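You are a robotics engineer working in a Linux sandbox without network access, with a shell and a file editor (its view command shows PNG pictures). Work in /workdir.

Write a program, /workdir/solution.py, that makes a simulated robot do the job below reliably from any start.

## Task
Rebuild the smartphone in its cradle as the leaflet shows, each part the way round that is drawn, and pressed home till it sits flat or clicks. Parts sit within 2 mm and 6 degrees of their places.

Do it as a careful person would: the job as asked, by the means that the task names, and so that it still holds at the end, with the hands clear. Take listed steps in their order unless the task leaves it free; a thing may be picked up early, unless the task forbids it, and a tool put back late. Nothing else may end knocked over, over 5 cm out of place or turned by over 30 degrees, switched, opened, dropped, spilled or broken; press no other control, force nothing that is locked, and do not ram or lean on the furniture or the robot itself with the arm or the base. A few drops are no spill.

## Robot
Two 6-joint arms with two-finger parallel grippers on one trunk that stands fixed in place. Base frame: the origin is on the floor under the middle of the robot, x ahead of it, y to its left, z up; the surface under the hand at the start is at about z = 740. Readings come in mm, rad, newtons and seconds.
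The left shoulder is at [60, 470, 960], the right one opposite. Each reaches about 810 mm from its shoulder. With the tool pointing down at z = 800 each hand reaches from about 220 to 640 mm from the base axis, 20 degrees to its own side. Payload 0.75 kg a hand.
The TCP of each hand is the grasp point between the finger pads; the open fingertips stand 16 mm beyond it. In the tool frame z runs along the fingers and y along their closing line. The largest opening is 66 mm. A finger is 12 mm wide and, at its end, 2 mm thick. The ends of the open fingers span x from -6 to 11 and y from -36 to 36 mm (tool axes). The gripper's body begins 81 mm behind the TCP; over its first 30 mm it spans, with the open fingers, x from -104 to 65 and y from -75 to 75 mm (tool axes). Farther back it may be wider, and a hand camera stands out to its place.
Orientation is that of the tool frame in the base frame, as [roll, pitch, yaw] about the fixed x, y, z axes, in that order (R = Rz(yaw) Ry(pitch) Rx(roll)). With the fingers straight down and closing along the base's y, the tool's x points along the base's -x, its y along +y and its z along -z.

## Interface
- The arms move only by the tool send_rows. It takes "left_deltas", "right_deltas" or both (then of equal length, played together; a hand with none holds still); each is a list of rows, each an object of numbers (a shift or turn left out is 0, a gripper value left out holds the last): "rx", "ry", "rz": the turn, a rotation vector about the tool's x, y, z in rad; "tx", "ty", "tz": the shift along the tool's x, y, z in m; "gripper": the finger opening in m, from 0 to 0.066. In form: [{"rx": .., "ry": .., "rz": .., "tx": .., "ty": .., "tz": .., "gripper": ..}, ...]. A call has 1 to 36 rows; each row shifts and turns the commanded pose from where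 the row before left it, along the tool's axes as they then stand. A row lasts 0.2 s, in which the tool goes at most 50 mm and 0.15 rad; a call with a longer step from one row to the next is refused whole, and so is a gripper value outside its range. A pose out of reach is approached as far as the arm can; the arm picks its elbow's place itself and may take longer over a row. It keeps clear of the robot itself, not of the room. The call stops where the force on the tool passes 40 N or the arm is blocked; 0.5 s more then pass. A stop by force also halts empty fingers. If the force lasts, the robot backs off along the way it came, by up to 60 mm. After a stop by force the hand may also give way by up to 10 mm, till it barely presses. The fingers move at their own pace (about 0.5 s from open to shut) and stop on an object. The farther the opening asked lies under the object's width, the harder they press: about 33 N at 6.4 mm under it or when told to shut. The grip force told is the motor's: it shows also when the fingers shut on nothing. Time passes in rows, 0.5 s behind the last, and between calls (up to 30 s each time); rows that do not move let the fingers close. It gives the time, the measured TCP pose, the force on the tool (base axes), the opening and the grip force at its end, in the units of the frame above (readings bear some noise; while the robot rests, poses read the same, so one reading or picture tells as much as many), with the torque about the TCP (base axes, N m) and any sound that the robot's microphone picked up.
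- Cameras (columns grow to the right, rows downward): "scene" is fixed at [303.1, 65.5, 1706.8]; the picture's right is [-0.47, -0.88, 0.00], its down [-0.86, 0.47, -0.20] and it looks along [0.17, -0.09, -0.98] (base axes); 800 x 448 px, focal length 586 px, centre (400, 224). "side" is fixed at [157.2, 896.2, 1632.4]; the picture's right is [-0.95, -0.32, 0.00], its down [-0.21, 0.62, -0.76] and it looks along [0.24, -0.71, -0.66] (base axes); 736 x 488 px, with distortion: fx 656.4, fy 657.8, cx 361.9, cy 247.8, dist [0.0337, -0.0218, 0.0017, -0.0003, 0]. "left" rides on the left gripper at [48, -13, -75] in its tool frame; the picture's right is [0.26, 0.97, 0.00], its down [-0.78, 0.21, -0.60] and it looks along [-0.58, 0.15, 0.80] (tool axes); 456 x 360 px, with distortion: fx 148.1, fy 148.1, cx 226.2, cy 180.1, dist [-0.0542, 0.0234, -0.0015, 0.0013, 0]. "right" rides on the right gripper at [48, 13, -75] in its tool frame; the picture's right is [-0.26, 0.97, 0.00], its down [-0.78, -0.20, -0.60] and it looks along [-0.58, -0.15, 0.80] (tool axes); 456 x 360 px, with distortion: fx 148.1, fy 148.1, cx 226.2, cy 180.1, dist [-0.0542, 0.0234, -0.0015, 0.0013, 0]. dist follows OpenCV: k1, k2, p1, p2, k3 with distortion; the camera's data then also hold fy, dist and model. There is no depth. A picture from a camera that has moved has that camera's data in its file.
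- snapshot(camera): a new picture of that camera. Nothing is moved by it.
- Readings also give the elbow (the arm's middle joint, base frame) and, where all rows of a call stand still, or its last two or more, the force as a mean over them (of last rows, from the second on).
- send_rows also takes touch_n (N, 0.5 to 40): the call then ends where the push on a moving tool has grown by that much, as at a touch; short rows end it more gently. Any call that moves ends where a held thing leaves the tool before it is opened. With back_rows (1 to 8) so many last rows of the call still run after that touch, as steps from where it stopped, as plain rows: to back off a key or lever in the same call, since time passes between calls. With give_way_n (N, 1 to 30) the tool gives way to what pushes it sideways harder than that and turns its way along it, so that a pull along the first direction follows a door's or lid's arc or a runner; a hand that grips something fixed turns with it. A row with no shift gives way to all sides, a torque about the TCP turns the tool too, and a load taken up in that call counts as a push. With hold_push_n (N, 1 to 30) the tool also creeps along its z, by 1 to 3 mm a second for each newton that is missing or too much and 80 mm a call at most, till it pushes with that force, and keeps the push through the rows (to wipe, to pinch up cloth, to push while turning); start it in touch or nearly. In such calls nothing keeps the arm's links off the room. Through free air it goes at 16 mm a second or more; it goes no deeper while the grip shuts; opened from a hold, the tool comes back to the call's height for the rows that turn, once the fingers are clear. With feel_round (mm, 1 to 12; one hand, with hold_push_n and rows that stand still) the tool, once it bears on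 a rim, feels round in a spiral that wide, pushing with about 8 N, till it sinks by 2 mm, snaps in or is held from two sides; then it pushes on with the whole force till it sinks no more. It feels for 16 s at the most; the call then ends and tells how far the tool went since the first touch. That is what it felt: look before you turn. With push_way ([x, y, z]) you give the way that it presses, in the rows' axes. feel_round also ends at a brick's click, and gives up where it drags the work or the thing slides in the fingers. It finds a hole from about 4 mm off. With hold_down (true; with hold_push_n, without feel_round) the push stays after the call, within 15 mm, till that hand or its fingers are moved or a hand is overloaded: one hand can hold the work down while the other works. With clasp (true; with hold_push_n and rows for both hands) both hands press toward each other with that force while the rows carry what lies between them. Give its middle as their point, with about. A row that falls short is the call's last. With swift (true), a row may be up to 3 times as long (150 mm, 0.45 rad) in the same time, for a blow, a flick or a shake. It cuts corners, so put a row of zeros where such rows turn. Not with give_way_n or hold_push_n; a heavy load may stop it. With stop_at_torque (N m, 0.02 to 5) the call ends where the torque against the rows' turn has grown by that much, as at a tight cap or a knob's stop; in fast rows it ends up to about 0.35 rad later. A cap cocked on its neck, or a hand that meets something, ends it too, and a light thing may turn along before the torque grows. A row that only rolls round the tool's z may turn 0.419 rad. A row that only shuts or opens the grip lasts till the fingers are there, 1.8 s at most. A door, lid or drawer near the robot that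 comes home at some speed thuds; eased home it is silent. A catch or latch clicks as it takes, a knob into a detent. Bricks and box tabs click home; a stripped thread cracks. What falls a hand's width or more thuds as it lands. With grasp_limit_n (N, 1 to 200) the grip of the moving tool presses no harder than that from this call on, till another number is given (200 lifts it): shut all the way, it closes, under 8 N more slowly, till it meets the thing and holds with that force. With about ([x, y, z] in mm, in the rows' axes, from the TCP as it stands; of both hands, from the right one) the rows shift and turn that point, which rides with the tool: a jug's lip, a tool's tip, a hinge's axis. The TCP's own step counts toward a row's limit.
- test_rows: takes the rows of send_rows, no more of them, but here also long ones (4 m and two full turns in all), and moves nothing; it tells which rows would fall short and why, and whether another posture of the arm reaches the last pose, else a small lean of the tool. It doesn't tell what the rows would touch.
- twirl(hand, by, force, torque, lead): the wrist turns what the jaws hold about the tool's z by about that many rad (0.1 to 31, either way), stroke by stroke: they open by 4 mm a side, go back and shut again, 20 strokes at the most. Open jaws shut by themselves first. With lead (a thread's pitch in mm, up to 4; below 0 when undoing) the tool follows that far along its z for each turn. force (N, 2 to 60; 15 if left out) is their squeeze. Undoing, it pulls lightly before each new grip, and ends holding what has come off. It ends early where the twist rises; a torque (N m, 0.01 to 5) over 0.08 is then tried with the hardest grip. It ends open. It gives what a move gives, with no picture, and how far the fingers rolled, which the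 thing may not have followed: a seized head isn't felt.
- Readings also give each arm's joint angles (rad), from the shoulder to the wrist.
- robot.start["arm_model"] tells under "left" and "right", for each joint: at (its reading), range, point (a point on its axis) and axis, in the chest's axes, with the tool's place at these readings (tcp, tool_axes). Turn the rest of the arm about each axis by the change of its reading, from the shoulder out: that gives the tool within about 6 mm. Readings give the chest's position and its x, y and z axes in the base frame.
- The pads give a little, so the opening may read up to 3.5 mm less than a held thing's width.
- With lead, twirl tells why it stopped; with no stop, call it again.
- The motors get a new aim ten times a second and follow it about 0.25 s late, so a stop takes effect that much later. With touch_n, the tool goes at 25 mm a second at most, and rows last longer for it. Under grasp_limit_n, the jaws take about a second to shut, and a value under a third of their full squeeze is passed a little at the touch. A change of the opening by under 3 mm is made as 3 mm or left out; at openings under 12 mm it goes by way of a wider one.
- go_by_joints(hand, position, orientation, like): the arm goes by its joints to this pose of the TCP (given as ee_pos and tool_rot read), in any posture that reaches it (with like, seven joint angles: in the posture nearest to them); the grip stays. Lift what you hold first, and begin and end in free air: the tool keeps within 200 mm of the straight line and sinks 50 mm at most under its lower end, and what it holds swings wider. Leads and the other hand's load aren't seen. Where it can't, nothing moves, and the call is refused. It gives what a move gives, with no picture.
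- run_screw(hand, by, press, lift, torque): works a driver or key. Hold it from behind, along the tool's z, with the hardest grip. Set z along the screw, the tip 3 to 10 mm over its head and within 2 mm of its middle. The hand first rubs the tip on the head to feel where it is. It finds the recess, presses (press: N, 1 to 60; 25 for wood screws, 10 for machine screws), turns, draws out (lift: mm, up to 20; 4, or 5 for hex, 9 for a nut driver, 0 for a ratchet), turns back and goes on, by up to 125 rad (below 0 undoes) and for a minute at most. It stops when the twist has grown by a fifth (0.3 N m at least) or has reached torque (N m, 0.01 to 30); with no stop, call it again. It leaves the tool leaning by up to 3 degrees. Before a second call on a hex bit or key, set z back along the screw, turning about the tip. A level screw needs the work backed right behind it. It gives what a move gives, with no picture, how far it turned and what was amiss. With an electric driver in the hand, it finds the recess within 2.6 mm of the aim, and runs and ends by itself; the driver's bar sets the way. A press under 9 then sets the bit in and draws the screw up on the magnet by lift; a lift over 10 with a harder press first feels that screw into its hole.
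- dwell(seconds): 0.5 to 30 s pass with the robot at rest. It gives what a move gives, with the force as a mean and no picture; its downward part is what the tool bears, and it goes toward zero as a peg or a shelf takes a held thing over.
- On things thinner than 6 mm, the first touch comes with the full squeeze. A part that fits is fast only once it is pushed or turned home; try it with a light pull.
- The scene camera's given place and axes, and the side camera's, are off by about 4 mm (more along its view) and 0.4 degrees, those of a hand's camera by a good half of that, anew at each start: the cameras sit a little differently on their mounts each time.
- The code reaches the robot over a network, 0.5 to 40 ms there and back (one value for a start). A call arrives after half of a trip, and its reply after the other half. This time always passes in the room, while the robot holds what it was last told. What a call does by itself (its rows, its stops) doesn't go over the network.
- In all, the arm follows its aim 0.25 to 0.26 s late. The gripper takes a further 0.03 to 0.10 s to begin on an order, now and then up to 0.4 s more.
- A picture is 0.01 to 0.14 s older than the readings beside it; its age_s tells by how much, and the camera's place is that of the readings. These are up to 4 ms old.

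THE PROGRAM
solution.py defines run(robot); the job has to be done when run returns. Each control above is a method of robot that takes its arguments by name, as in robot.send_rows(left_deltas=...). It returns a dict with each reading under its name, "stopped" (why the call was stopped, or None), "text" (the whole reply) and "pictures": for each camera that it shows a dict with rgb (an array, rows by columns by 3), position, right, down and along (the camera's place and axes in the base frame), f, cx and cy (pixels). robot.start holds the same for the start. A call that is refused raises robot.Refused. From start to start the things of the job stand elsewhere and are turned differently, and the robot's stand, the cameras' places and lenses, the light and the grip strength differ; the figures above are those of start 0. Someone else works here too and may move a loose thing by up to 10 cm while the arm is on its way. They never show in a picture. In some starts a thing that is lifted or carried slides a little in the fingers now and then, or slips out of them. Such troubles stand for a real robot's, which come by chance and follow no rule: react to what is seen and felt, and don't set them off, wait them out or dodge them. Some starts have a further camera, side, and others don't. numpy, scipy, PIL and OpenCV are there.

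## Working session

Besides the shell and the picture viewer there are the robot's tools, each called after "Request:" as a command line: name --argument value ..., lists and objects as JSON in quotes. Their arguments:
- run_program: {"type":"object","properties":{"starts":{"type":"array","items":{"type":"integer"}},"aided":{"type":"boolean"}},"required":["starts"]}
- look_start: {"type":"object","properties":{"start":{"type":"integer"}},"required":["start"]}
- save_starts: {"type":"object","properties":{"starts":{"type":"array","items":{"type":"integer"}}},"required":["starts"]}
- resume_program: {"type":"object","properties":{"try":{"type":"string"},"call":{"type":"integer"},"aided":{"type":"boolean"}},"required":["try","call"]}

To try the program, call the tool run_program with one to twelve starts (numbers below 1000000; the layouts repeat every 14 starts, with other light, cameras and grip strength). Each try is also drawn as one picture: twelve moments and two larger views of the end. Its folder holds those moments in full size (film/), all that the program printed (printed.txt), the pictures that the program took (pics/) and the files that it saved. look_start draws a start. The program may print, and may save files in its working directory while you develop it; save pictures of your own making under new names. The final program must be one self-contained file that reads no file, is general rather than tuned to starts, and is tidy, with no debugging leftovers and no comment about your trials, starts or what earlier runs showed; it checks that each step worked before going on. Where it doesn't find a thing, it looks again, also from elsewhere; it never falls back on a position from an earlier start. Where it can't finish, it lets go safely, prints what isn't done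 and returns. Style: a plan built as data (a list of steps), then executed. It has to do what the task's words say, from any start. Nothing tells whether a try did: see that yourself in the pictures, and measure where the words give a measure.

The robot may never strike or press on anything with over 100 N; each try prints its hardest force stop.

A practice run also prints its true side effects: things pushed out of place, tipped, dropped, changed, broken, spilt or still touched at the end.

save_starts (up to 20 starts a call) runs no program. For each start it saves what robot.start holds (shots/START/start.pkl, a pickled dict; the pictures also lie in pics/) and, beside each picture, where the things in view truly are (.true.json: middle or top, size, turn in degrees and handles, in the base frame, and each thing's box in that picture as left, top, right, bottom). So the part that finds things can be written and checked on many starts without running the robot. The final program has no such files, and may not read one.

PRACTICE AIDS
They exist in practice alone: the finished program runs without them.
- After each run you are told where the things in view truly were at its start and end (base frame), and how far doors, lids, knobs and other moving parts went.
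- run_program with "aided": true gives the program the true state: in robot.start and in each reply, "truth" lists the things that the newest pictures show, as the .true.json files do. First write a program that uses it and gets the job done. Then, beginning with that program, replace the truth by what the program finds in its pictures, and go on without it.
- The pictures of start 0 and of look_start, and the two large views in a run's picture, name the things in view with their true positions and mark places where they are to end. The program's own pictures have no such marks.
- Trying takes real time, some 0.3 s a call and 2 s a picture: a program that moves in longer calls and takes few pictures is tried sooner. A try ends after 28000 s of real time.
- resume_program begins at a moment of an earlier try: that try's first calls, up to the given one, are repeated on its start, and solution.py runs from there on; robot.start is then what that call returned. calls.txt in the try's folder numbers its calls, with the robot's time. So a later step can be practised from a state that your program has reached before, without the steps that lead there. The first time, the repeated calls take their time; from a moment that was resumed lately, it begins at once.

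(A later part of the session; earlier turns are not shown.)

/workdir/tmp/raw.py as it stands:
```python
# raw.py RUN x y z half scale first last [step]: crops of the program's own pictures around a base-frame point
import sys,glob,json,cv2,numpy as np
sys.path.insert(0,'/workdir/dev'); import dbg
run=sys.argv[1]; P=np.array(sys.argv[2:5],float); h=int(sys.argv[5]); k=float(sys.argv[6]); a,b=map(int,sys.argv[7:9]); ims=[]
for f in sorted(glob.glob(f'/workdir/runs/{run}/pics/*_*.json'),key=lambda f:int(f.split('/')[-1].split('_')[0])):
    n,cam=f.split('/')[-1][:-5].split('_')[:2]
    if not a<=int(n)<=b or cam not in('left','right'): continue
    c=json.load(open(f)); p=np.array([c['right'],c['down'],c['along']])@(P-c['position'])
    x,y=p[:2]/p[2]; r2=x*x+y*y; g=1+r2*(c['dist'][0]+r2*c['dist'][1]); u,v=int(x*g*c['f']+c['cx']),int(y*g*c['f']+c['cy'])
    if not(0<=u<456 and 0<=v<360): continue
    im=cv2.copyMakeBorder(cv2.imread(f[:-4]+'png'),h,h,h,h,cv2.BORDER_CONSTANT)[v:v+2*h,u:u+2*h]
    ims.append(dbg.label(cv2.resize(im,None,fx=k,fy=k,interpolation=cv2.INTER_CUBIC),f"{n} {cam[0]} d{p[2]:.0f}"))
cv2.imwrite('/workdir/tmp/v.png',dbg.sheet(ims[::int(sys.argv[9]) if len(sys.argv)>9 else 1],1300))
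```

```bash
cd /workdir && cat src/e_sight.py src/z_debug.py build.py; cat tmp/oe.py; cat tmp/oc.py
```

```text
# ------------------------------------------------------------------------------------------------ sight

WORK_DEPTH = 690.


def tones(colours):
    """Colours in terms in which a change of the light is a mere shift."""
    bright = np.maximum(colours[..., :1], 0)
    return np.concatenate([.5 * np.log((bright + 30) / 200), 2 * colours[..., 1:] / (bright + 50)], -1)


def sunk(name, pose, height_under):
    """Tells whether a part would lie inside other things at this pose, so that it is their edges that match."""
    length, width, height = PARTS[name].size
    points = apply(pose, at_height(np.vstack([rect(length * s, width * s) for s in (.1, .4, .7)]), height / 2))
    return np.percentile(height_under(points) - points[:, 2], 60) > max(3.5 - height / 2, 1)


class Sight:
    """Measures and finds things in the pictures of the hand cameras."""

    def __init__(self, robot, belief):
        self.robot, self.belief = robot, belief

    def bodies(self, names, seen_from=None):
        return [((STANDING if name in STANDING and abs(self.belief.pose(name)[2, 2]) < .5 else SHAPES)[name],
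                 self.belief.pose(name, seen_from)) for name in names]

    def others(self, but):
        return [name for name in self.belief.local if name in SHAPES and name not in but]

    def fingers(self, arm):
        return finger_shape(arm.opening), self.belief.pose(arm.tool, arm.camera)

    def picture(self, arm):
        taken = self.robot.snapshot(camera=arm.hand)['pictures'][arm.hand]
        log_picture(self, arm, taken)  #D
        return Picture(taken, arm.blur)

    def match(self, arm, picture, name, without=()):
        """Fits a thing, with what lies on it, to a picture."""
        T, J = self.belief.locate(name, arm.camera)
        prior = J @ self.belief.cov @ J.T + np.diag(np.square(spread(.06, .1, .001, .001)))
        names = [] if name == arm.tool else self.belief.family(name, without)
        still = self.bodies(self.others(names), arm.camera) + [(TABLE, self.belief.pose(None, arm.camera))]
        moving, still = (self.bodies(names, arm.camera), still + [self.fingers(arm)]) if names else ([self.fingers(arm)], still)
        size = np.abs(moving[0][0].corners[:, :2]).max()
        doubt = np.sqrt(np.diag(prior) @ np.square([1, 1, .3, .3 * size, .3 * size, size])) * picture.focal[0] / np.linalg.norm(T[:3, 3])
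        steps = [step for step, limit in ((6, 6), (3, 2.5), (1.7, 1)) if doubt > limit and size > 6 * step] + [1, 1]
        shift, information, template = align(picture, moving, still, T, prior, steps)
        return template, (J, prior, shift, information)

    def accept(self, arm, name, template, finding):
        likeness, support = template.likeness(), template.support()
        log_match(arm, name, template, finding, likeness, support)  #D
        if likeness < .62 or support < (np.clip(1.25 - likeness, .3, .45) if name in PARTS else .3):
            return False
        self.belief.learn(*finding)
        if likeness > .8:
            arm.blur = float(np.sqrt(np.clip(arm.blur ** 2 + template.softer, .3, 2.5)))
        return True

    def see(self, arm, picture, name, without=()):
        """Tells whether a thing shows where it is believed to be, and takes in its exact pose if so."""
        return self.accept(arm, name, *self.match(arm, picture, name, without))

    def rating_at(self, arm, picture, name, pose):
        """How much the picture is like a part at this pose on its parent."""
        believed, self.belief.local[name] = self.belief.local[name], pose
        rating = self.match(arm, picture, name)[0].rating()
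        self.belief.local[name] = believed
        return rating

    def tell_way_round(self, arm, picture, name):
        """Takes a part to lie the other way round, or on its other face, if the picture is clearly more like that."""
        pose, margin = self.belief.local[name], .07 if abs(self.belief.pose(name)[2, 2]) > .5 else .4
        others = [pose @ turned for turned in faces_of(name)[1:] + [flat(yaw=np.pi)] * (PARTS[name].period == 360)]
        ratings = [self.rating_at(arm, picture, name, other) - margin for other in others] + [self.rating_at(arm, picture, name, pose)]
        note('   ends', name, np.array(ratings), level=2 if np.argmax(ratings) == len(others) else 0)  #D
        if np.argmax(ratings) < len(others) and max(ratings) > 1:
            self.belief.put(name, self.belief.parent[name], others[np.argmax(ratings)], spread(3, 1.5, .05, .1))

    def square_yaw(self, arm, picture, name):
        """A complex number whose angle is four times a square part's yaw on its parent; its round lens fits at any yaw."""
        pose = self.belief.local[name]
        return sum(self.rating_at(arm, picture, name, pose @ flat(yaw=i * np.pi / 8 - yaw_of(pose))) * 1j ** i for i in range(4))

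    def relief(self, x, y, half, pitch, but):
        """A function that gives the height of the known things under points, for a square around (x, y)."""
        bodies = [(TABLE, np.eye(4))] + self.bodies(self.others(but))
        heights = from_above(bodies, x, y, half, pitch)[2]

        def height_under(points):
            cells = np.clip(np.round((np.asarray(points)[..., :2] - (x, y)) / pitch).astype(int) + len(heights) // 2, 0, len(heights) - 1)
            return heights[cells[..., 1], cells[..., 0]]
        return height_under

    def candidates(self, arm, picture, name, stance, centre, radius, yaws, count):
        """Level poses around centre at which the picture is more like the thing's top view than like the known things."""
        family = self.belief.family(name)
        bodies, camera = [(shape, stance @ T) for shape, T in self.bodies(family, name)], self.belief.pose(arm.camera)
        corners = np.vstack([apply(T, shape.corners) for shape, T in bodies])
        extent, plane = np.hypot(*corners[:, :2].T).max(), centre[2] + .6 * corners[:, 2].max()
        pitch = max(extent / 45, .8 * (camera[2, 3] - plane) / picture.focal[0])
        half = extent + 6 * pitch
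        paints, known, _ = from_above([(TABLE, np.eye(4))] + self.bodies(self.others(family)), *centre[:2], radius + half, pitch)
        steps = (np.arange(len(known)) - len(known) // 2) * pitch
        x, y = np.meshgrid(steps + centre[0], steps + centre[1])
        points = apply(inv(camera), np.c_[x.ravel(), y.ravel(), np.full(x.size, plane)])
        colours, inside = picture.sample(points, 1)
        hidden = grow(raster([self.fingers(arm)], -2, -2, .02, 200, 200)[0] > 0, 2)
        cells = np.clip(np.round((points[:, :2] / np.maximum(points[:, 2:], 1) + 2) / .02), 0, 199).astype(int)
        inside = (inside & ~hidden[cells[:, 1], cells[:, 0]]).reshape(x.shape) & (paints != UNKNOWN)[known] & (x < WORK_DEPTH)
        image, behind = tones(colours).reshape(*x.shape, 3), tones(np.array([colour_of(paint) for paint in paints]))[known]
        for limit in (.18, .12, .08):
            plain = inside & np.isin(paints, ('table', 'mat'))[known] & (np.linalg.norm((image - behind)[..., 1:], axis=2) < limit)
            image -= np.median((image - behind)[plain], axis=0) if plain.any() else 0

        def misfit(tone):
            return np.float32(np.minimum(np.square(image - tone).sum(2) / .08, 1) * inside)

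        def mean_under(layer, mask, weights=1):
            return cv2.matchTemplate(np.float32(layer), np.float32(mask * weights / mask.sum()), cv2.TM_CCORR)

        strange, scores = misfit(behind), []
        gains = {paint: strange - misfit(tones(colour_of(paint))) for shape, _ in bodies for paint in set(shape.paints) & set(PAINTS)}
        for yaw in yaws:
            paints, pattern, _ = from_above([(shape, flat(yaw=yaw) @ T) for shape, T in bodies], 0, 0, half, pitch)
            body = (paints != UNKNOWN)[pattern]
            core, ring = ~grow(~body, 1), grow(body, 5) & ~grow(body, 3)
            drawn = smooth(np.float32(tones(np.array([colour_of(paint) for paint in paints]))[pattern]), .7)
            drawn -= drawn[core].mean(0)
            colours = sum(mean_under(gains[paint], body, pattern == number) for number, paint in enumerate(paints) if paint in gains)
            common = sum(mean_under(image[..., i], core, drawn[..., i]) for i in range(3))
            variance = mean_under(np.square(image).sum(2), core) - sum(mean_under(image[..., i], core) ** 2 for i in range(3))
            markings = 2 * common / (variance + np.square(drawn[core]).sum(1).mean() + .001) * mean_under(inside, core) ** 3
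            scores.append(colours + markings - .7 * mean_under(np.where(inside, strange, .3), ring))
        scores, found = np.array(scores), []
        for _ in range(count):
            which, row, column = np.unravel_index(scores.argmax(), scores.shape)
            found.append(flat(*(centre[:2] + (np.array([column, row]) - scores.shape[1] // 2) * pitch), centre[2], yaws[which]))
            note('     rough %.3f' % scores.max(), found[-1][:2, 3], np.degrees(yaws[which]).round(), level=3)  #D
            for layer, yaw in zip(scores, yaws):
                if np.cos(yaw - yaws[which]) > .7 or len(found) > 2:
                    cv2.circle(layer, (column, row), 8, -9, -1)
        return found

    def search(self, arm, picture, name, centre, radius, yaws, sigma, least_rating=0., on_edge=False):
        """Looks for a thing around a point; takes in the best match, or else leaves the belief as it is."""
        belief, guesses, results = self.belief, [], []
        before = dict(belief.local), dict(belief.parent), belief.cov.copy()
        height_under = self.relief(*centre[:2], radius + 100, 2, belief.family(name))
        for stance in edges_of(name) if on_edge else [np.eye(4)]:
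            poses = self.candidates(arm, picture, name, stance, np.array(centre, float), radius, yaws, 3 if on_edge else 8)
            poses = self.resting(arm, name, stance, poses, height_under) if name in PARTS else poses
            guesses += product(poses, [stance], faces_of(name))
        for place, stance, face in guesses:
            pose, upright = place @ stance @ face, (stance @ face)[2, 2] > .5
            doubt = sigma if upright else ((sigma * (1, 1, .25, .1, .1, 1)).reshape(2, 3) @ np.abs(stance[:3, :3])).ravel()
            belief.put(name, None, pose, doubt)
            template, finding = self.match(arm, picture, name)
            rating = template.rating()
            note('   candidate', name, pose[:3, 3], np.degrees(yaw_of(pose)).round(), upright, '%.2f %.2f %.2f view %.2f %.2f' % (template.likeness(), template.support(), rating, template.in_view(0), template.in_view(5)), level=2)  #D
            contrast, share, least = (0, .55, least_rating) if upright else (5, .75, 1.5)
            if name in LARGE or template.in_view(contrast) > share and rating > least and not sunk(name, pose @ twist(finding[2]), height_under):
                results.append((rating, pose, doubt, template, finding))
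                if rating > 1.9:
                    break
        if results:
            _, pose, doubt, template, finding = max(results, key=lambda result: result[0])
            belief.put(name, None, pose, doubt)
            if template.support() > (.55 if on_edge else .45) and self.accept(arm, name, template, finding):
                belief.loosen(name, doubt / 2)
                if self.see(arm, picture, name):
                    return True
        belief.local, belief.parent, belief.cov = before
        return False

    def resting(self, arm, name, stance, poses, height_under):
        """Moves poses along the line of sight onto what lies under them, and leaves out those that other parts take up."""
        (length, width, height), eye = size_of(name, stance), self.belief.pose(arm.camera)[:3, 3]
        kept = []
        for pose in poses:
            z = np.median(height_under(apply(pose, at_height(np.vstack([rect(length * s, width * s) for s in (.1, .3, .5)]), 0))))
            x, y, _ = eye + (pose[:3, 3] - eye) * (eye[2] - z - .6 * height) / (eye[2] - pose[2, 3] - .6 * height)
            taken = [other for other in self.others([name, FRAME, BOARD]) if other in PARTS
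                     and np.hypot(*(self.belief.pose(other)[:2, 3] - (x, y))) < 7]
            if z > TABLE_Z - 5 and not taken:
                kept.append(flat(x, y, z, yaw_of(pose)))
        return kept
# ---- development harness
import traceback, io
LOG, PANELS, VERBOSE, TRACE = [], [], 1, open('trace.txt', 'w') if os.path.basename(os.getcwd()) not in ('workdir', 'src') else io.StringIO()
def note(*a, level=1):
    print(*a, file=TRACE, flush=True)
    if level <= VERBOSE: print(*a)
def log_picture(sight, arm, taken):
    b = sight.belief
    LOG.append(dict(tag=str(arm.time), cam=arm.hand, pic=taken, read=arm.reply, opening=arm.opening, blur=arm.blur, parents=dict(b.parent),
                    poses={n: b.pose(n, arm.camera) for n in b.local}, world=b.pose(arm.camera)))
    note(f'  picture {len(LOG) - 1} t={arm.time}', level=2)
def panel(tpl, scale):
    if tpl.empty: return np.zeros((20, 60, 3), np.uint8)
    B = np.linalg.inv(RGB_TO_YCC).T; h, w = tpl.size
    x, y = np.meshgrid(tpl.low[0] + tpl.pitch * np.arange(w), tpl.low[1] + tpl.pitch * np.arange(h))
    raw = tpl.picture.sample(np.c_[x.ravel(), y.ravel(), np.ones(h * w)] * 100, 1)[0].reshape(h, w, 3) @ B
    mod = tpl.palette[tpl.label] @ B; mod[tpl.at] = tpl.model @ B
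    return np.hstack([cv2.resize(np.clip(a, 0, 255).astype(np.uint8)[::-1, ::-1, ::-1], None, fx=scale, fy=scale, interpolation=cv2.INTER_CUBIC) for a in (raw, mod)])
def log_match(arm, name, tpl, finding, likeness, support):
    import dbg
    J, prior, shift, information = finding
    note(f'   see {arm.hand[0]} {name:15s} like {likeness:.2f} sup {support:.2f} shift', shift[:3], (shift[3:] * 1e3).round(), 'chi %.1f' % np.sqrt(shift @ np.linalg.solve(prior, shift)), 'blur %.2f' % arm.blur,
         level=1 if likeness < .6 or support < .35 else 2)
    if name in PARTS and (max(tpl.size) < 130 or name in ('back cover',) or likeness < .6) or likeness < .6:
        PANELS.append(dbg.label(panel(tpl, 1 if max(tpl.size) > 130 else 2), f'{len(LOG) - 1} {name[:6]} {likeness:.2f} {support:.2f}'))
class Counted:
    def __init__(self, robot, count=0): self._robot, self.count, self.start, self.Refused, self.truth = robot, count, robot.start, robot.Refused, None
    def __getattr__(self, name):
        def call(**k):
            self.count += 1
            r = getattr(self._robot, name)(**k)
            if r.get('truth'): self.truth = r['truth']
            return r
        return call
def checkpoint(job, tag):
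    robot = job.robot
    state = dict(belief=vars(job.belief), arms=[{k: v for k, v in vars(a).items() if k not in ('robot', 'belief')} for a in job.arms],
                 job={k: v for k, v in vars(job).items() if k not in ('robot', 'belief', 'arms', 'sight')}, count=robot.count)
    pickle.dump(state, open(f'ck_{robot.count}.pkl', 'wb'))
    told = ''
    for t in robot.truth or []:
        if t['name'].replace('flat ', '').startswith(tag.partition(' ')[2]): told = f"truth {t['centre']} yaw {t['yaw']} tilt {t['tilt']} {t['foot_top_z']}"
    note('CK', robot.count, tag, 't=%.0f' % max(a.time for a in job.arms), told, level=1 if tag.startswith(('held', 'placed')) else 0)
    if tag == STOP: raise KeyboardInterrupt
def restore(robot, path):
    state = pickle.load(open(path, 'rb'))
    job = Job.__new__(Job); job.robot = Counted(robot, state['count']); job.belief = Belief(); vars(job.belief).update(state['belief']); job.tries = Counter(); job.handlings = 0; vars(job).update(state['job'])
    job.arms = []
    for d in state['arms']:
        a = Arm.__new__(Arm); vars(a).update(d, robot=job.robot, belief=job.belief); job.arms.append(a)
    job.sight = Sight(job.robot, job.belief)
    return job
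def experiment(job):
    for job.step in range(getattr(job, 'step', 0), len(PLAN)):
        action, *names = PLAN[job.step]
        if action is Job.survey and 'module mat' in job.belief.local: continue
        action(job, *names)
        if action is Job.survey:
            for n in ('cradle', *MATS, 'back cover'): note(n, untwist(job.belief.pose(n)) * (1, 1, 1, 57.3, 57.3, 57.3), level=1)
            checkpoint(job, 'survey')
    job.withdraw()
    note('FINISHED', level=-1)
RESUME = STOP = None
def run(robot):
    import dbg
    t0 = time.process_time()
    job = restore(robot, RESUME) if RESUME else Job(Counted(robot))
    try: experiment(job)
    except KeyboardInterrupt: pass
    except Exception: note(traceback.format_exc()[-700:], level=-1)
    finally:
        pickle.dump(LOG, open('log.pkl', 'wb'))
        for i in range(0, len(PANELS), 40): cv2.imwrite(f'fits{i // 40}.png', dbg.sheet(PANELS[i:i + 40]))
        note('END calls', job.robot.count, 'pictures', len(LOG), 'cpu %.0f' % (time.process_time() - t0), level=-1)
"""python3 build.py [debug] [resume=runs/X/ck_N.pkl] [stop='done battery'] [exp=file] [v=1] [out=solution.py]"""
import sys,glob,re
args=dict(a.partition('=')[::2] for a in sys.argv[1:])
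files=sorted(glob.glob('/workdir/src/[a-y]_*.py'))
text='\n\n'.join(open(f).read() for f in files)
if 'debug' in args:
    text+='\n\n'+open('/workdir/src/z_debug.py').read()
    if 'resume' in args: text+=f"\nRESUME={('/workdir/'+args['resume'])!r}\n"
    if 'stop' in args: text+=f"\nSTOP={args['stop']!r}\n"
    if 'v' in args: text+=f"\nVERBOSE={args['v']}\n"
    if 'exp' in args: text+='\n'+open(args['exp']).read()
else:
    text=''.join(l for l in text.splitlines(True) if not l.rstrip().endswith('#D'))
    text=re.sub(r'\n\n\n(?=    )','\n\n',text)
open(args.get('out','/workdir/solution.py'),'w').write(text)
compile(text,'solution','exec')
import sys; sys.path.insert(0,'/workdir/dev')
from offline import *
sol.VERBOSE=-1
A=pickle.load(open('/workdir/runs/097_start125/log.pkl','rb')); B=pickle.load(open('/workdir/runs/096_start113/log.pkl','rb')); C=pickle.load(open('/workdir/runs/095_start113/log.pkl','rb'))
cases=[('main camera',A[41:],(594,66,769)),('wide camera',B[-25:],(358,-33,746)),('loudspeaker',C[60:112],(359,25,749)),('earpiece',B[:20],(419,83,745)),('charging socket',C[20:50],(423,22,747)),('main camera',C[100:125],(359,66,747))]
for name,L,true in cases:
    out=[]; t0=time.process_time(); seen=set()
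    for l in L:
        tip=apply(l['world']@l['poses'][l['cam']+' tool'],TIP)
        key=tuple((tip/20).round())
        if abs(tip[2]-805)>8 or np.hypot(*(tip[:2]+(15,0)-true[:2]))>85 or key in seen: continue
        seen.add(key)
        s,arm,pic=scene(l); b=s.belief; b.put(name,None,flat(300,300,740),spread(1,1,.1,.1))
        best=[]; m=s.match
        def spy(*a,**k):
            r=m(*a,**k); best.append((r[0].rating(),r[0].support(),r[0].in_view(5))); return r
        s.match=spy
        ok=s.search(arm,pic,name,(tip[0]+15,tip[1],752),75,np.radians(np.arange(-90,90,15)),spread(4,2.5,.05,.15),0,True)
        P=b.pose(name); c=apply(P,(0,0,PARTS[name].size[2]/2))
        out.append(('OK d%.0f y%.0f '%(np.linalg.norm(c-true),np.degrees(np.arctan2(P[1,2],P[0,2]))) if ok else '-- ')+'r%.2f s%.2f v%.2f'%max(best,default=(0,0,0)))
    print(name[:8],'%.0fs'%(time.process_time()-t0),' | '.join(out))
import sys; sys.path.insert(0,'/workdir/dev')
from offline import *
class R: start=None; Refused=Exception
job=restore(R(),'/workdir/runs/097_start126/ck_772.pkl')
for off in ([-1.08,3.77,.56,.074,-.01,.062],[0,-3.5,.8,-.1,0,0],[3,0,.8,0,-.15,0],[-3,0,.8,0,.15,0.1],[0,0,1.5,0,0,.7]):
  for dy in (0,-50,-100,50):
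    b=job.belief; c=b.local['cradle'].copy(); b.local['cradle']=flat(0,dy)@c
    b.put('earpiece',FRAME,seat_of('earpiece')@twist(np.array(off,float)),spread(.1,.1,.01,.01))
    t=time.process_time(); leg=job.next_leg('earpiece')
    print(off,dy,'%.1fs'%(time.process_time()-t), leg and (leg.arm.hand, round(leg.cost,1), leg.grip.kind, leg.grip.across, 'cant %.0f'%np.degrees(np.arcsin((b.pose('earpiece')@leg.grip.pose)[2,1])), 'intr %.1f'%intrusion(b.pose('earpiece')@leg.grip.pose, leg.grip.across+4, job.surroundings('earpiece',b.pose('earpiece'))), leg.spot is not None))
    b.local['cradle']=c
```

```bash
cd /workdir && cat > solution.py <<'E'
def run(robot):
    r = robot.snapshot(camera='left')
    print({k: robot.start.get(k) for k in ('left_ee_pos','left_tool_rot','left_grip_width','left_grasp_force','left_wrist_force','heard','stopped')})
    for t in r.get('truth') or []:
        if 'earpiece' in t['name']: print(t)
E
```

```text
(no output)
```

Request:
resume_program --try "103_start155" --call 84 --aided true

```text
start 155: the program ran to its end; ended at 157 s after 1 calls; force stops 0; side effects: sp earpiece is still touched; picture: runs/104_start155/film.png
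truly, at the start (base frame, mm): screen frame middle [525.0, 181.0, 756.0], turned -90.0 degrees; earpiece middle [600.0, -229.0, 755.0], turned -86.0 degrees; loudspeaker middle [536.0, -109.0, 756.0], turned -86.0 degrees; vibration unit middle [545.0, -233.0, 756.0], turned -86.0 degrees; main board middle [388.0, 181.0, 755.0], turned -90.0 degrees; flat battery pack middle [388.0, 271.0, 756.0], turned -90.0 degrees; main camera middle [591.0, -105.0, 756.0], turned -86.0 degrees; wide camera middle [595.0, -167.0, 756.0], turned -86.0 degrees; charging socket block middle [540.0, -171.0, 756.0], turned -86.0 degrees; chip shield middle [483.0, -140.0, 754.0], turned -86.0 degrees; card reader middle [488.0, -210.0, 754.0], turned -86.0 degrees; board cover middle [425.0, -134.0, 754.0], turned -86.0 degrees; speaker cover middle [432.0, -224.0, 754.0], turned -86.0 degrees; back cover middle [562.0, 311.0, 750.0], turned 135.0 degrees; wide parts mat middle [473.0, 226.0, 746.0], turned -90.0 degrees; module mat middle [510.0, -173.0, 746.0], turned -86.0 degrees
truly, at the end (base frame, mm): screen frame middle [540.0, 46.0, 761.0], turned -90.0 degrees; earpiece middle [594.0, 29.0, 767.0], turned -91.0 degrees; loudspeaker middle [536.0, -109.0, 756.0], turned -86.0 degrees; vibration unit middle [545.0, -233.0, 756.0], turned -86.0 degrees; main board middle [388.0, 181.0, 755.0], turned -90.0 degrees; flat battery pack middle [388.0, 271.0, 756.0], turned -90.0 degrees; main camera middle [591.0, -105.0, 756.0], turned -86.0 degrees; wide camera middle [595.0, -167.0, 756.0], turned -86.0 degrees; charging socket block middle [540.0, -171.0, 756.0], turned -86.0 degrees; chip shield middle [483.0, -140.0, 754.0], turned -86.0 degrees; card reader middle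 [488.0, -210.0, 754.0], turned -86.0 degrees; board cover middle [425.0, -134.0, 754.0], turned -86.0 degrees; speaker cover middle [432.0, -224.0, 754.0], turned -86.0 degrees; back cover middle [562.0, 311.0, 750.0], turned 135.0 degrees; leaflet middle [761.0, 69.0, 873.0], turned -90.0 degrees; wide plug middle [355.0, -458.0, 744.0], turned -90.0 degrees
{'left_ee_pos': [582.2, 27.5, 780.3], 'left_tool_rot': [2.991, -0.672, 0.073], 'left_grip_width': 16.9, 'left_grasp_force': 29.7, 'left_wrist_force': [10.1, -10.9, 0.1], 'heard': None, 'stopped': None}
{'name': 'earpiece', 'centre': [594.0, 29.0, 767.0], 'size': [18.0, 10.0, 5.0], 'yaw': -91.0, 'tilt': 31, 'foot_top_z': [762.0, 773.0]}
```

Request:
resume_program --try "103_start155" --call 85 --aided true

```text
start 155: the program ran to its end; ended at 159 s after 1 calls; force stops 0; side effects: none; picture: runs/105_start155/film.png
truly, at the start (base frame, mm): screen frame middle [525.0, 181.0, 756.0], turned -90.0 degrees; earpiece middle [600.0, -229.0, 755.0], turned -86.0 degrees; loudspeaker middle [536.0, -109.0, 756.0], turned -86.0 degrees; vibration unit middle [545.0, -233.0, 756.0], turned -86.0 degrees; main board middle [388.0, 181.0, 755.0], turned -90.0 degrees; flat battery pack middle [388.0, 271.0, 756.0], turned -90.0 degrees; main camera middle [591.0, -105.0, 756.0], turned -86.0 degrees; wide camera middle [595.0, -167.0, 756.0], turned -86.0 degrees; charging socket block middle [540.0, -171.0, 756.0], turned -86.0 degrees; chip shield middle [483.0, -140.0, 754.0], turned -86.0 degrees; card reader middle [488.0, -210.0, 754.0], turned -86.0 degrees; board cover middle [425.0, -134.0, 754.0], turned -86.0 degrees; speaker cover middle [432.0, -224.0, 754.0], turned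 -86.0 degrees; back cover middle [562.0, 311.0, 750.0], turned 135.0 degrees; wide parts mat middle [473.0, 226.0, 746.0], turned -90.0 degrees; module mat middle [510.0, -173.0, 746.0], turned -86.0 degrees
truly, at the end (base frame, mm): screen frame middle [540.0, 45.0, 761.0], turned -90.0 degrees; earpiece middle [582.0, 30.0, 767.0], turned -179.0 degrees; loudspeaker middle [536.0, -109.0, 756.0], turned -86.0 degrees; vibration unit middle [545.0, -233.0, 756.0], turned -86.0 degrees; main board middle [388.0, 181.0, 755.0], turned -90.0 degrees; flat battery pack middle [388.0, 271.0, 756.0], turned -90.0 degrees; main camera middle [591.0, -105.0, 756.0], turned -86.0 degrees; wide camera middle [595.0, -167.0, 756.0], turned -86.0 degrees; charging socket block middle [540.0, -171.0, 756.0], turned -86.0 degrees; chip shield middle [483.0, -140.0, 754.0], turned -86.0 degrees; card reader middle [488.0, -210.0, 754.0], turned -86.0 degrees; board cover middle [425.0, -134.0, 754.0], turned -86.0 degrees; speaker cover middle [432.0, -224.0, 754.0], turned -86.0 degrees; back cover middle [562.0, 311.0, 750.0], turned 135.0 degrees; leaflet middle [761.0, 69.0, 873.0], turned -90.0 degrees; wide plug middle [355.0, -458.0, 744.0], turned -90.0 degrees
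{'left_ee_pos': [579.9, 28.7, 784.6], 'left_tool_rot': [2.991, -0.661, 0.079], 'left_grip_width': 11.8, 'left_grasp_force': 0.1, 'left_wrist_force': [-4.7, 4.8, 1.2], 'heard': None, 'stopped': 'stopped in row 3 (left hand): the held thing left the tool; the commanded pose is now the measured one'}
{'name': 'earpiece', 'centre': [582.0, 30.0, 767.0], 'size': [18.0, 10.0, 5.0], 'yaw': -179.0, 'tilt': 90, 'foot_top_z': [762.0, 772.0]}
```

Request:
resume_program --try "103_start155" --call 86 --aided true

```text
start 155: the program ran to its end; ended at 160 s after 1 calls; force stops 0; side effects: none; picture: runs/106_start155/film.png
truly, at the start (base frame, mm): screen frame middle [525.0, 181.0, 756.0], turned -90.0 degrees; earpiece middle [600.0, -229.0, 755.0], turned -86.0 degrees; loudspeaker middle [536.0, -109.0, 756.0], turned -86.0 degrees; vibration unit middle [545.0, -233.0, 756.0], turned -86.0 degrees; main board middle [388.0, 181.0, 755.0], turned -90.0 degrees; flat battery pack middle [388.0, 271.0, 756.0], turned -90.0 degrees; main camera middle [591.0, -105.0, 756.0], turned -86.0 degrees; wide camera middle [595.0, -167.0, 756.0], turned -86.0 degrees; charging socket block middle [540.0, -171.0, 756.0], turned -86.0 degrees; chip shield middle [483.0, -140.0, 754.0], turned -86.0 degrees; card reader middle [488.0, -210.0, 754.0], turned -86.0 degrees; board cover middle [425.0, -134.0, 754.0], turned -86.0 degrees; speaker cover middle [432.0, -224.0, 754.0], turned -86.0 degrees; back cover middle [562.0, 311.0, 750.0], turned 135.0 degrees; wide parts mat middle [473.0, 226.0, 746.0], turned -90.0 degrees; module mat middle [510.0, -173.0, 746.0], turned -86.0 degrees
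truly, at the end (base frame, mm): screen frame middle [540.0, 45.0, 761.0], turned -90.0 degrees; earpiece middle [582.0, 30.0, 767.0], turned -179.0 degrees; loudspeaker middle [536.0, -109.0, 756.0], turned -86.0 degrees; vibration unit middle [545.0, -233.0, 756.0], turned -86.0 degrees; main board middle [388.0, 181.0, 755.0], turned -90.0 degrees; flat battery pack middle [388.0, 271.0, 756.0], turned -90.0 degrees; main camera middle [591.0, -105.0, 756.0], turned -86.0 degrees; wide camera middle [595.0, -167.0, 756.0], turned -86.0 degrees; charging socket block middle [540.0, -171.0, 756.0], turned -86.0 degrees; chip shield middle [483.0, -140.0, 754.0], turned -86.0 degrees; card reader middle [488.0, -210.0, 754.0], turned -86.0 degrees; board cover middle [425.0, -134.0, 754.0], turned -86.0 degrees; speaker cover middle [432.0, -224.0, 754.0], turned -86.0 degrees; back cover middle [562.0, 311.0, 750.0], turned 135.0 degrees; leaflet middle [761.0, 69.0, 873.0], turned -90.0 degrees; wide plug middle [355.0, -458.0, 744.0], turned -90.0 degrees
{'left_ee_pos': [577.2, 30.5, 804.7], 'left_tool_rot': [2.983, -0.658, 0.089], 'left_grip_width': 11.8, 'left_grasp_force': 0.1, 'left_wrist_force': [10.4, -12.0, -5.1], 'heard': None, 'stopped': None}
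{'name': 'earpiece', 'centre': [582.0, 30.0, 767.0], 'size': [18.0, 10.0, 5.0], 'yaw': -179.0, 'tilt': 90, 'foot_top_z': [762.0, 772.0]}
```

```bash
cd /workdir && python3 build.py debug "stop=done earpiece" v=0 && cat dev/offline.py && cat tmp/s.sh && grep -h "DRAWN" runs/{092,097,102}_*/trace.txt | awk '{print $2,$3}' | sort | uniq -c | sort -rn | head -30
```

```text
import sys,os,subprocess
subprocess.run('python3 /workdir/build.py debug out=/workdir/tmp/sol.py v=0',shell=True,check=True)
sys.path.insert(0,'/workdir/tmp')
import sol; from sol import *
class FakeArm:
    def __init__(s,l): s.hand=l['cam']; s.tool=s.hand+' tool'; s.camera=s.hand+' camera'; s.opening=l['opening']; s.blur=l['blur']
def scene(l,drop=(),cam=spread(.5,.5,.003,.003)):
    b=Belief(); arm=FakeArm(l)
    b.put(arm.camera,None,l['world'],cam); b.put(arm.tool,arm.camera,l['poses'][arm.tool],spread(.01,.01,1e-4,1e-4))
    for n,T in l['poses'].items():
        if n in SHAPES and n not in drop:
            p=l['parents'][n]; p=p if p in SHAPES or p==arm.tool else None
            b.put(n,p,inv(l['poses'][p])@T if p else l['world']@T,spread(.3,.2,.003,.003))
    return Sight(None,b),arm,Picture(l['pic'],arm.blur)
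python3 tmp/sum.py $(ls runs | grep "^$1_") | grep -v '^[a-z ]*: \([lr][-0-9/]*> \)\?[lr][-0-9/t]* \(D[-0-9.]*\|H[0-9/.]*\) ([0-9.,-]*)\( P[0-9]*+ ([0-9.,-]*)\)\? @[0-9]*$'
     43 main board
     38 earpiece True
     36 vibration unit
     36 loudspeaker True
     36 battery True
```

Request:
run_program --starts '[155]' --aided true

```text
start 155: the program ran to its end; ended at 179 s after 95 calls; force stops 0; side effects: none; picture: runs/107_start155/film.png
truly, at the start (base frame, mm): screen frame middle [525.0, 181.0, 756.0], turned -90.0 degrees; earpiece middle [600.0, -229.0, 755.0], turned -86.0 degrees; loudspeaker middle [536.0, -109.0, 756.0], turned -86.0 degrees; vibration unit middle [545.0, -233.0, 756.0], turned -86.0 degrees; main board middle [388.0, 181.0, 755.0], turned -90.0 degrees; flat battery pack middle [388.0, 271.0, 756.0], turned -90.0 degrees; main camera middle [591.0, -105.0, 756.0], turned -86.0 degrees; wide camera middle [595.0, -167.0, 756.0], turned -86.0 degrees; charging socket block middle [540.0, -171.0, 756.0], turned -86.0 degrees; chip shield middle [483.0, -140.0, 754.0], turned -86.0 degrees; card reader middle [488.0, -210.0, 754.0], turned -86.0 degrees; board cover middle [425.0, -134.0, 754.0], turned -86.0 degrees; speaker cover middle [432.0, -224.0, 754.0], turned -86.0 degrees; back cover middle [562.0, 311.0, 750.0], turned 135.0 degrees; wide parts mat middle [473.0, 226.0, 746.0], turned -90.0 degrees; module mat middle [510.0, -173.0, 746.0], turned -86.0 degrees
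truly, at the end (base frame, mm): screen frame middle [540.0, 46.0, 761.0], turned -90.0 degrees; earpiece middle [595.0, 28.0, 764.0], turned -90.0 degrees; loudspeaker middle [536.0, -109.0, 756.0], turned -86.0 degrees; vibration unit middle [545.0, -233.0, 756.0], turned -86.0 degrees; main board middle [388.0, 181.0, 755.0], turned -90.0 degrees; flat battery pack middle [388.0, 271.0, 756.0], turned -90.0 degrees; main camera middle [591.0, -105.0, 756.0], turned -86.0 degrees; wide camera middle [595.0, -167.0, 756.0], turned -86.0 degrees; charging socket block middle [540.0, -171.0, 756.0], turned -86.0 degrees; chip shield middle [483.0, -140.0, 754.0], turned -86.0 degrees; card reader middle [488.0, -210.0, 754.0], turned -86.0 degrees; board cover middle [425.0, -134.0, 754.0], turned -86.0 degrees; speaker cover middle [432.0, -224.0, 754.0], turned -86.0 degrees; back cover middle [562.0, 311.0, 750.0], turned 135.0 degrees; wide parts mat middle [473.0, 226.0, 746.0], turned -90.0 degrees; leaflet middle [761.0, 69.0, 873.0], turned -90.0 degrees
FOUND back cover [ 563.55  309.76  744.79    0.48    0.24 -134.99] {}
CK 10 survey t=32 truth [473.0, 226.0, 746.0] yaw -90.0 tilt 0 [740.0, 753.0]
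  HOVER screen frame 3 lift 0.0 [-0.58 -0.    0.26] [-3. -2. -1.]
  INSPECT screen frame 3 [ 0.04  0.11  0.08 -0.62 -1.74  1.14] misfit [0.18 0.21]
CK 39 done screen frame t=82 truth [540.0, 45.0, 761.0] yaw -90.0 tilt 0 [758.0, 765.0]
  DRAWN earpiece True corner [-0.16 -0.24 -0.41] [ -89. -180.    8.] worst [-0.33 -0.01]
  INSPECT earpiece 3 [-0.27  0.12 -0.14 19.71 -0.53  9.71] misfit [0.35 0.04]
CK 95 done earpiece t=179 truth [595.0, 28.0, 764.0] yaw -90.0 tilt 0 [762.0, 767.0]
END calls 95 pictures 23 cpu 27
```

```bash
cd /workdir && for r in runs/{088,092,097,102}_*; do [ -f $r/trace.txt ] && grep -E "DRAWN earpiece|LEG earpiece" $r/trace.txt | sed "s|^|${r#runs/} |" | cut -c1-150; done | awk '{printf "%s%s", $0, (/DRAWN/?"\n":" ")}' | sed 's/LEG earpiece//; s/ [0-9]*_start[0-9]*   DRAWN earpiece//; s/cost [0-9.]* //' | cut -c1-190
```

```text
092_start112  right heading 0 lean 28 to [360.   0.   0.] 092_start112 LEG earpiece left cost 5.6 heading 0 lean 28 tilt [0. 8.] True corner [-0.14  0.81 -1.3 ] [-151. -191.    7.] worst [-0
092_start113  right heading 0 lean 28 to [400.   0.   0.] 092_start113 LEG earpiece left cost 4.4 heading 0 lean 28 tilt [0. 6.] True corner [-0.17  0.22 -1.05] [ -76. -176.    8.] worst [-0
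092_start114  right heading 0 lean 28 tilt [0. 0.] True corner [-0.09  0.14 -1.58] [  66. -192.   -4.] worst [-0.13  0.15]
092_start115  right heading 0 lean 28 to [400.   0.   0.] 092_start115 LEG earpiece left cost 3.0 heading 0 lean 28 tilt [0. 0.] True corner [-0.01 -0.06 -0.68] [ -81. -178.    4.] worst [-0
092_start116  right heading 0 lean 28 tilt [ 0. 10.] True corner [-0.02  0.54 -1.26] [ 152. -168.   -5.] worst [-0.07  0.5 ]
092_start117  right heading 0 lean 28 tilt [0. 0.] True corner [ 0.15  0.24 -1.5 ] [  77. -171.   -9.] worst [0.11 0.36]
092_start118  right heading 0 lean 28 to [400.   0.   0.] 092_start118 LEG earpiece left cost 3.0 heading 0 lean 28 tilt [0. 0.] True corner [ 0.07  0.68 -1.66] [ -84. -174.   10.] worst [0.
092_start119  right heading 0 lean 28 to [400.   0.   0.] 092_start119 LEG earpiece left cost 3.0 heading 0 lean 28 tilt [0. 0.] True corner [-0.01  0.   -1.8 ] [ -90. -188.    4.] worst [-0
092_start120  right heading 0 lean 28 tilt [0. 0.] True corner [ 0.22 -0.31 -2.36] [  65. -183.    6.] worst [-0.33  0.21]
092_start121  right heading 0 lean 28 to [400.  40.   0.] 092_start121 LEG earpiece left cost 0.0 heading 0 lean 28 tilt [0. 0.] True corner [-0.    0.41 -1.67] [ -78. -176.   17.] worst [-0
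092_start121  left heading 0 lean 28 tilt [0. 0.] True corner [-0.24 -0.51 -0.32] [ -84. -167.   24.] worst [-0.75  0.24]
092_start122  right heading 0 lean 28 to [400.  20.   0.] 092_start122 LEG earpiece left cost 3.0 heading 0 lean 28 tilt [0. 0.] True corner [-0.18  0.09 -1.37] [ -71. -183.   -3.] worst [-0
092_start123  right heading 0 lean 28 to [400.   0.   0.] 092_start123 LEG earpiece left cost 3.0 heading 0 lean 28 tilt [0. 0.] True corner [-0.11 -0.15 -1.01] [ -72. -178.    4.] worst [-0
097_start124  right heading 0 lean 28 to [400.  20.   0.] 097_start124 LEG earpiece left cost 3.0 heading 0 lean 28 tilt [0. 0.] True corner [-0.04  0.1  -1.34] [ -75. -180.    5.] worst [-0
097_start125  right heading 0 lean 28 to [400.   0.   0.] 097_start125 LEG earpiece left cost 4.4 heading 0 lean 28 tilt [0. 6.] True corner [-0.02  0.07 -0.7 ] [-109. -173.    9.] worst [-0
097_start126  right heading 0 lean 28 to [360.   0.   0.] 097_start126 LEG earpiece left cost 5.6 heading 0 lean 28 tilt [0. 8.] True corner [-0.11  0.75 -1.51] [-162. -190.    8.] worst [-0
097_start127  right heading 0 lean 28 to [400.   0.   0.] 097_start127 LEG earpiece left cost 3.0 heading 0 lean 28 tilt [0. 0.] True corner [-0.07 -0.04 -0.58] [ -77. -174.   10.] worst [-0
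097_start128  right heading 0 lean 28 tilt [0. 0.] True corner [-0.14  0.06 -1.61] [  65. -181.    3.] worst [-0.19  0.14]
097_start129  right heading 0 lean 28 to [400.   0.   0.] 097_start129 LEG earpiece left cost 3.0 heading 0 lean 28 tilt [0. 0.] True corner [-0.28 -0.29 -0.55] [ -66. -188.   -2.] worst [-0
097_start130  right heading 0 lean 28 tilt [ 0. 10.] True corner [-0.04 -0.72 -0.51] [ 148. -188.  -23.] worst [-1.02  0.35]
097_start130   DRAWN earpiece True corner [-0.21 -0.31 -1.3 ] [ 136. -185.  -13.] worst [-0.46  0.02]
097_start131  right heading 0 lean 28 tilt [0. 0.] True corner [ 0.04 -0.3  -1.9 ] [  56. -186.    2.] worst [-0.32  0.06]
097_start132  right heading 0 lean 28 to [400.   0.   0.] 097_start132 LEG earpiece left cost 3.0 heading 0 lean 28 tilt [0. 0.] True corner [ 0.04  0.33 -1.38] [ -86. -176.   12.] worst [-0
097_start133  right heading 0 lean 28 to [400.   0.   0.] 097_start133 LEG earpiece left cost 3.0 heading 0 lean 28 tilt [0. 0.] True corner [ 0.11  0.38 -1.8 ] [ -73. -175.   -0.] worst [0.
097_start134  right heading 0 lean 28 tilt [0. 0.] True corner [ 0.2  -0.41 -1.68] [  70. -179.   -5.] worst [-0.45  0.33]
097_start135  right heading 0 lean 28 to [400.  40.   0.] 097_start135 LEG earpiece left cost 0.0 heading 0 lean 28 tilt [0. 0.] True corner [-0.04  0.3  -1.43] [ -86. -179.   13.] worst [-0
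102_start136  right heading 0 lean 28 to [400.  20.   0.] 102_start136 LEG earpiece left cost 3.0 heading 0 lean 28 tilt [0. 0.] True corner [-0.14  0.52 -1.39] [ -84. -180.    7.] worst [-0
102_start137  right heading 0 lean 28 to [400.   0.   0.] 102_start137 LEG earpiece left cost 3.0 heading 0 lean 28 tilt [0. 0.] True corner [-0.14  0.49  0.15] [ -57. -168.    7.] worst [-0
102_start138  right heading 0 lean 28 to [400.  20.   0.] 102_start138 LEG earpiece left cost 3.0 heading 0 lean 28 tilt [0. 0.] 102_start138 LEG earpiece left cost 4.0 heading 0 lean 28 til
102_start139  right heading 0 lean 28 to [400.   0.   0.] 102_start139 LEG earpiece left cost 4.4 heading 0 lean 28 tilt [0. 6.] True corner [-0.23  0.06 -1.  ] [ -66. -177.    6.] worst [-0
102_start140  right heading 0 lean 28 to [360.   0.   0.] 102_start140 LEG earpiece left cost 7.0 heading 0 lean 28 tilt [ 0. 10.] True corner [-0.13  0.31 -0.67] [-182. -178.    7.] worst [
102_start141  right heading 0 lean 28 to [400.   0.   0.] 102_start141 LEG earpiece left cost 4.4 heading 0 lean 28 tilt [0. 6.] True corner [-0.07  0.23 -1.44] [-121. -159.   16.] worst [-0
102_start142  right heading 0 lean 28 tilt [0. 0.] True corner [-0.15 -0.42 -1.81] [  63. -179.    0.] worst [-0.44 -0.1 ]
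102_start143  right heading 0 lean 28 to [400.   0.   0.] 102_start143 LEG earpiece left cost 3.0 heading 0 lean 28 tilt [0. 0.] True corner [ 0.08  0.42 -1.37] [ -83. -174.   -6.] worst [-0
102_start144  right heading 0 lean 28 tilt [ 0. 10.] True corner [-0.06  0.13 -1.82] [ 146. -189.   -5.] worst [-0.11  0.1 ]
102_start145  right heading 0 lean 28 tilt [0. 0.] True corner [-0.16  0.33 -1.43] [  76. -174.  -11.] worst [-0.2   0.33]
102_start146  right heading 0 lean 28 to [400.   0.   0.] 102_start146 LEG earpiece left cost 3.0 heading 0 lean 28 tilt [0. 0.] True corner [-0.04  0.24 -1.12] [-118. -159.   10.] worst [-0
102_start147  right heading 0 lean 28 to [400.   0.   0.] 102_start147 LEG earpiece left cost 3.0 heading 0 lean 28 tilt [0. 0.] True corner [-0.19  0.48 -1.72] [ -75. -183.    9.] worst [-0
```

```bash
cd /workdir && sed -n '/LEG earpiece/,$p' runs/107_start155/trace.txt | grep -v "see l\|see r\|picture\|candidate" | cut -c1-170 | tail -42; python3 tmp/raw.py 103_start155 594 29 767 30 6 94 107
```

```text
   at [ 0.06 -0.53  0.16] opening 36
   shut [ 0.46 -2.18  0.74] width 16.9 of 18
CK 54 held earpiece t=110 truth [599.0, -226.0, 784.0] yaw -86.0 tilt 1 [781.0, 786.0]
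   run t=113.7 miss [-3.56  0.77 -2.37] [13.46 13.16  0.45] F [ -4.6 -10.    2.9] sag [-2.  2.  3.  9.  2.  8.] q [ 1.1   0.91  1.19 -0.6   0.94 -1.69]
   OFFSET earpiece [-194.14  -28.28   -4.01   -8.4    -8.57   -9.83]
   run t=115.8 miss [0.63 0.08 0.98] [ 1.4  -5.36 -1.88] F [-4.8 -8.   1.2] sag [-2.  2.  4. 10. -2.  6.] q [ 1.1   0.93  1.2  -0.59  0.9  -1.68]
   run t=117.5 miss [0.02 0.27 0.15] [-0.18 -0.6  -0.75] F [-3.4 -8.3  3.2] sag [-2.  2.  4. 10. -2.  6.] q [ 1.1   0.94  1.19 -0.6   0.9  -1.67]
   room 10
LEG earpiece left cost 4.4 heading 0 lean 28 tilt [0. 6.]
   run t=128.4 miss [-1.75 -0.75  0.82] [ 0.92 -2.78 -8.28] F [-3.7  8.3  3.2] sag [ -3.  -2.   3.  -6.  -3. -11.] q [-1.1   0.87  1.22  0.58  0.9   1.71]
   ends earpiece [1.67 2.53]
   OFFSET earpiece [-198.97  -25.7   -22.25   -0.     -0.39   -1.72]
   run t=130.6 miss [ 0.48 -0.3   1.56] [-1.82  3.28  5.08] F [-4.3  7.9  3.4] sag [-3. -2.  4. -7. -0. -6.] q [-1.11  0.9   1.24  0.61  0.86  1.68]
   run t=132.4 miss [ 1.36 -0.17  0.11] [-0.11 -1.76  4.09] F [-4.4  8.4  3. ] sag [-2. -2.  4. -7. -0. -5.] q [-1.11  0.89  1.24  0.6   0.86  1.68]
   OFFSET earpiece [-199.04  -25.78  -22.22    0.08   -0.33   -0.34]
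   run t=135.4 miss [-0.12 -0.08 -0.37] [-1.74 -1.6   1.14] F [-3.5  8.7  3.2] sag [ -2.  -2.   4. -10.  -1.  -3.] q [-1.11  0.9   1.23  0.6   0.87  1.69]
   run t=137.2 miss [-0.85  0.57 -0.9 ] [ 0.8   0.51 -4.6 ] F [-3.8  9.3  2.1] sag [-3. -1.  3. -8. -1. -6.] q [-1.11  0.92  1.23  0.61  0.86  1.67]
   run t=138.9 miss [-0.15 -0.52  0.1 ] [-1.79  0.59 -0.09] F [-3.3  9.   2.9] sag [-3. -2.  3. -9.  0. -6.] q [-1.11  0.92  1.23  0.61  0.85  1.67]
   at [-0.15 -0.52  0.1 ] opening 36
   shut [-0.62  1.85 -0.13] width 16.9 of 18
CK 72 held earpiece t=143 truth [395.0, 0.0, 768.0] yaw -90.0 tilt 0 [766.0, 770.0]
   run t=146.3 miss [-0.   -1.68  4.07] [ -0.13 -13.67  -4.7 ] F [-8.9 10.4  2.3] sag [ -3.  -4.   8. -11. -13. -10.] q [-0.82  1.15  0.7   0.61  0.83  2.  ]
   OFFSET earpiece [   1.08    0.56   15.38  -88.19 -186.08    6.83]
   run t=148.6 miss [ 0.6   0.86 -0.7 ] [ 7.01 -2.72 -2.27] F [-9.1 10.7  3.3] sag [ -3.  -3.   7.  -6. -14. -11.] q [-0.82  1.15  0.71  0.63  0.81  1.98]
   OFFSET earpiece [   0.79   -2.27   10.69  -94.77 -194.96    3.36]
   run t=150.8 miss [-0.14 -0.   -0.21] [-2.07  6.5  -0.3 ] F [-5.5  5.6  3.6] sag [-2. -3.  7. -7. -9. -9.] q [-0.83  1.16  0.71  0.65  0.8   1.96]
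   run t=152.6 miss [-0.2   1.38 -0.17] [-1.82  2.51  3.73] F [-10.4  11.2   3. ] sag [-2. -2.  7. -8. -7. -8.] q [-0.83  1.18  0.7   0.64  0.8   1.97]
   run t=154.3 miss [1.46 0.34 0.08] [-1.57 -2.42  1.62] F [-8.5  9.9  2.8] sag [-2. -2.  6. -8. -8. -6.] q [-0.83  1.16  0.72  0.64  0.79  1.96]
   run t=156.1 miss [ 1.07 -0.09  0.18] [ 0.   -2.33  4.93] F [-9.3 10.9  3.4] sag [-1. -2.  6. -9. -8. -5.] q [-0.82  1.16  0.72  0.64  0.79  1.97]
   run t=157.8 miss [ 0.95  0.09 -0.13] [ 3.76 -2.11  1.06] F [-9.6 10.1  3.3] sag [-1. -2.  6. -7. -8. -4.] q [-0.82  1.16  0.72  0.64  0.79  1.96]
   push [-0.17  1.37 -0.32] [ -97. -193.    3.]
   push [-0.87 -0.51  0.03] [-103. -189.    6.]
   push [-0.79 -0.4  -0.21] [ -88. -180.    6.]
   OFFSET earpiece [  -0.24    0.36    1.28  -89.38 -179.8     8.29]
  DRAWN earpiece True corner [-0.16 -0.24 -0.41] [ -89. -180.    8.] worst [-0.33 -0.01]
   room 10
   run t=173.1 miss [-0.92 -1.08 -1.13] [ 4.65  1.91 -0.6 ] F [-3.5  4.5  2.7] sag [-2. -3.  4. -4. -6. -3.] q [-0.78  1.05  0.8   0.4   0.78  2.46]
   run t=176.2 miss [-0.12 -0.09  1.65] [-5.7  -1.92 -2.5 ] F [-7.  10.2  1.6] sag [ -2.  -3.   6. -11.  -8.  -5.] q [-0.93  1.    0.91  0.62  0.94  1.93]
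   run t=179.1 miss [ 0.58 -0.11 -1.54] [ 7.07 -1.25 -4.49] F [-6.   7.3  1.8] sag [ -1.  -3.   5.  -4. -10.  -7.] q [-0.79  0.82  1.25  0.66  0.72  1.93]
  INSPECT earpiece 3 [-0.27  0.12 -0.14 19.71 -0.53  9.71] misfit [0.35 0.04]
CK 95 placed earpiece t=179 truth [595.0, 28.0, 764.0] yaw -90.0 tilt 0 [762.0, 767.0]
CK 95 done earpiece t=179 truth [595.0, 28.0, 764.0] yaw -90.0 tilt 0 [762.0, 767.0]
```

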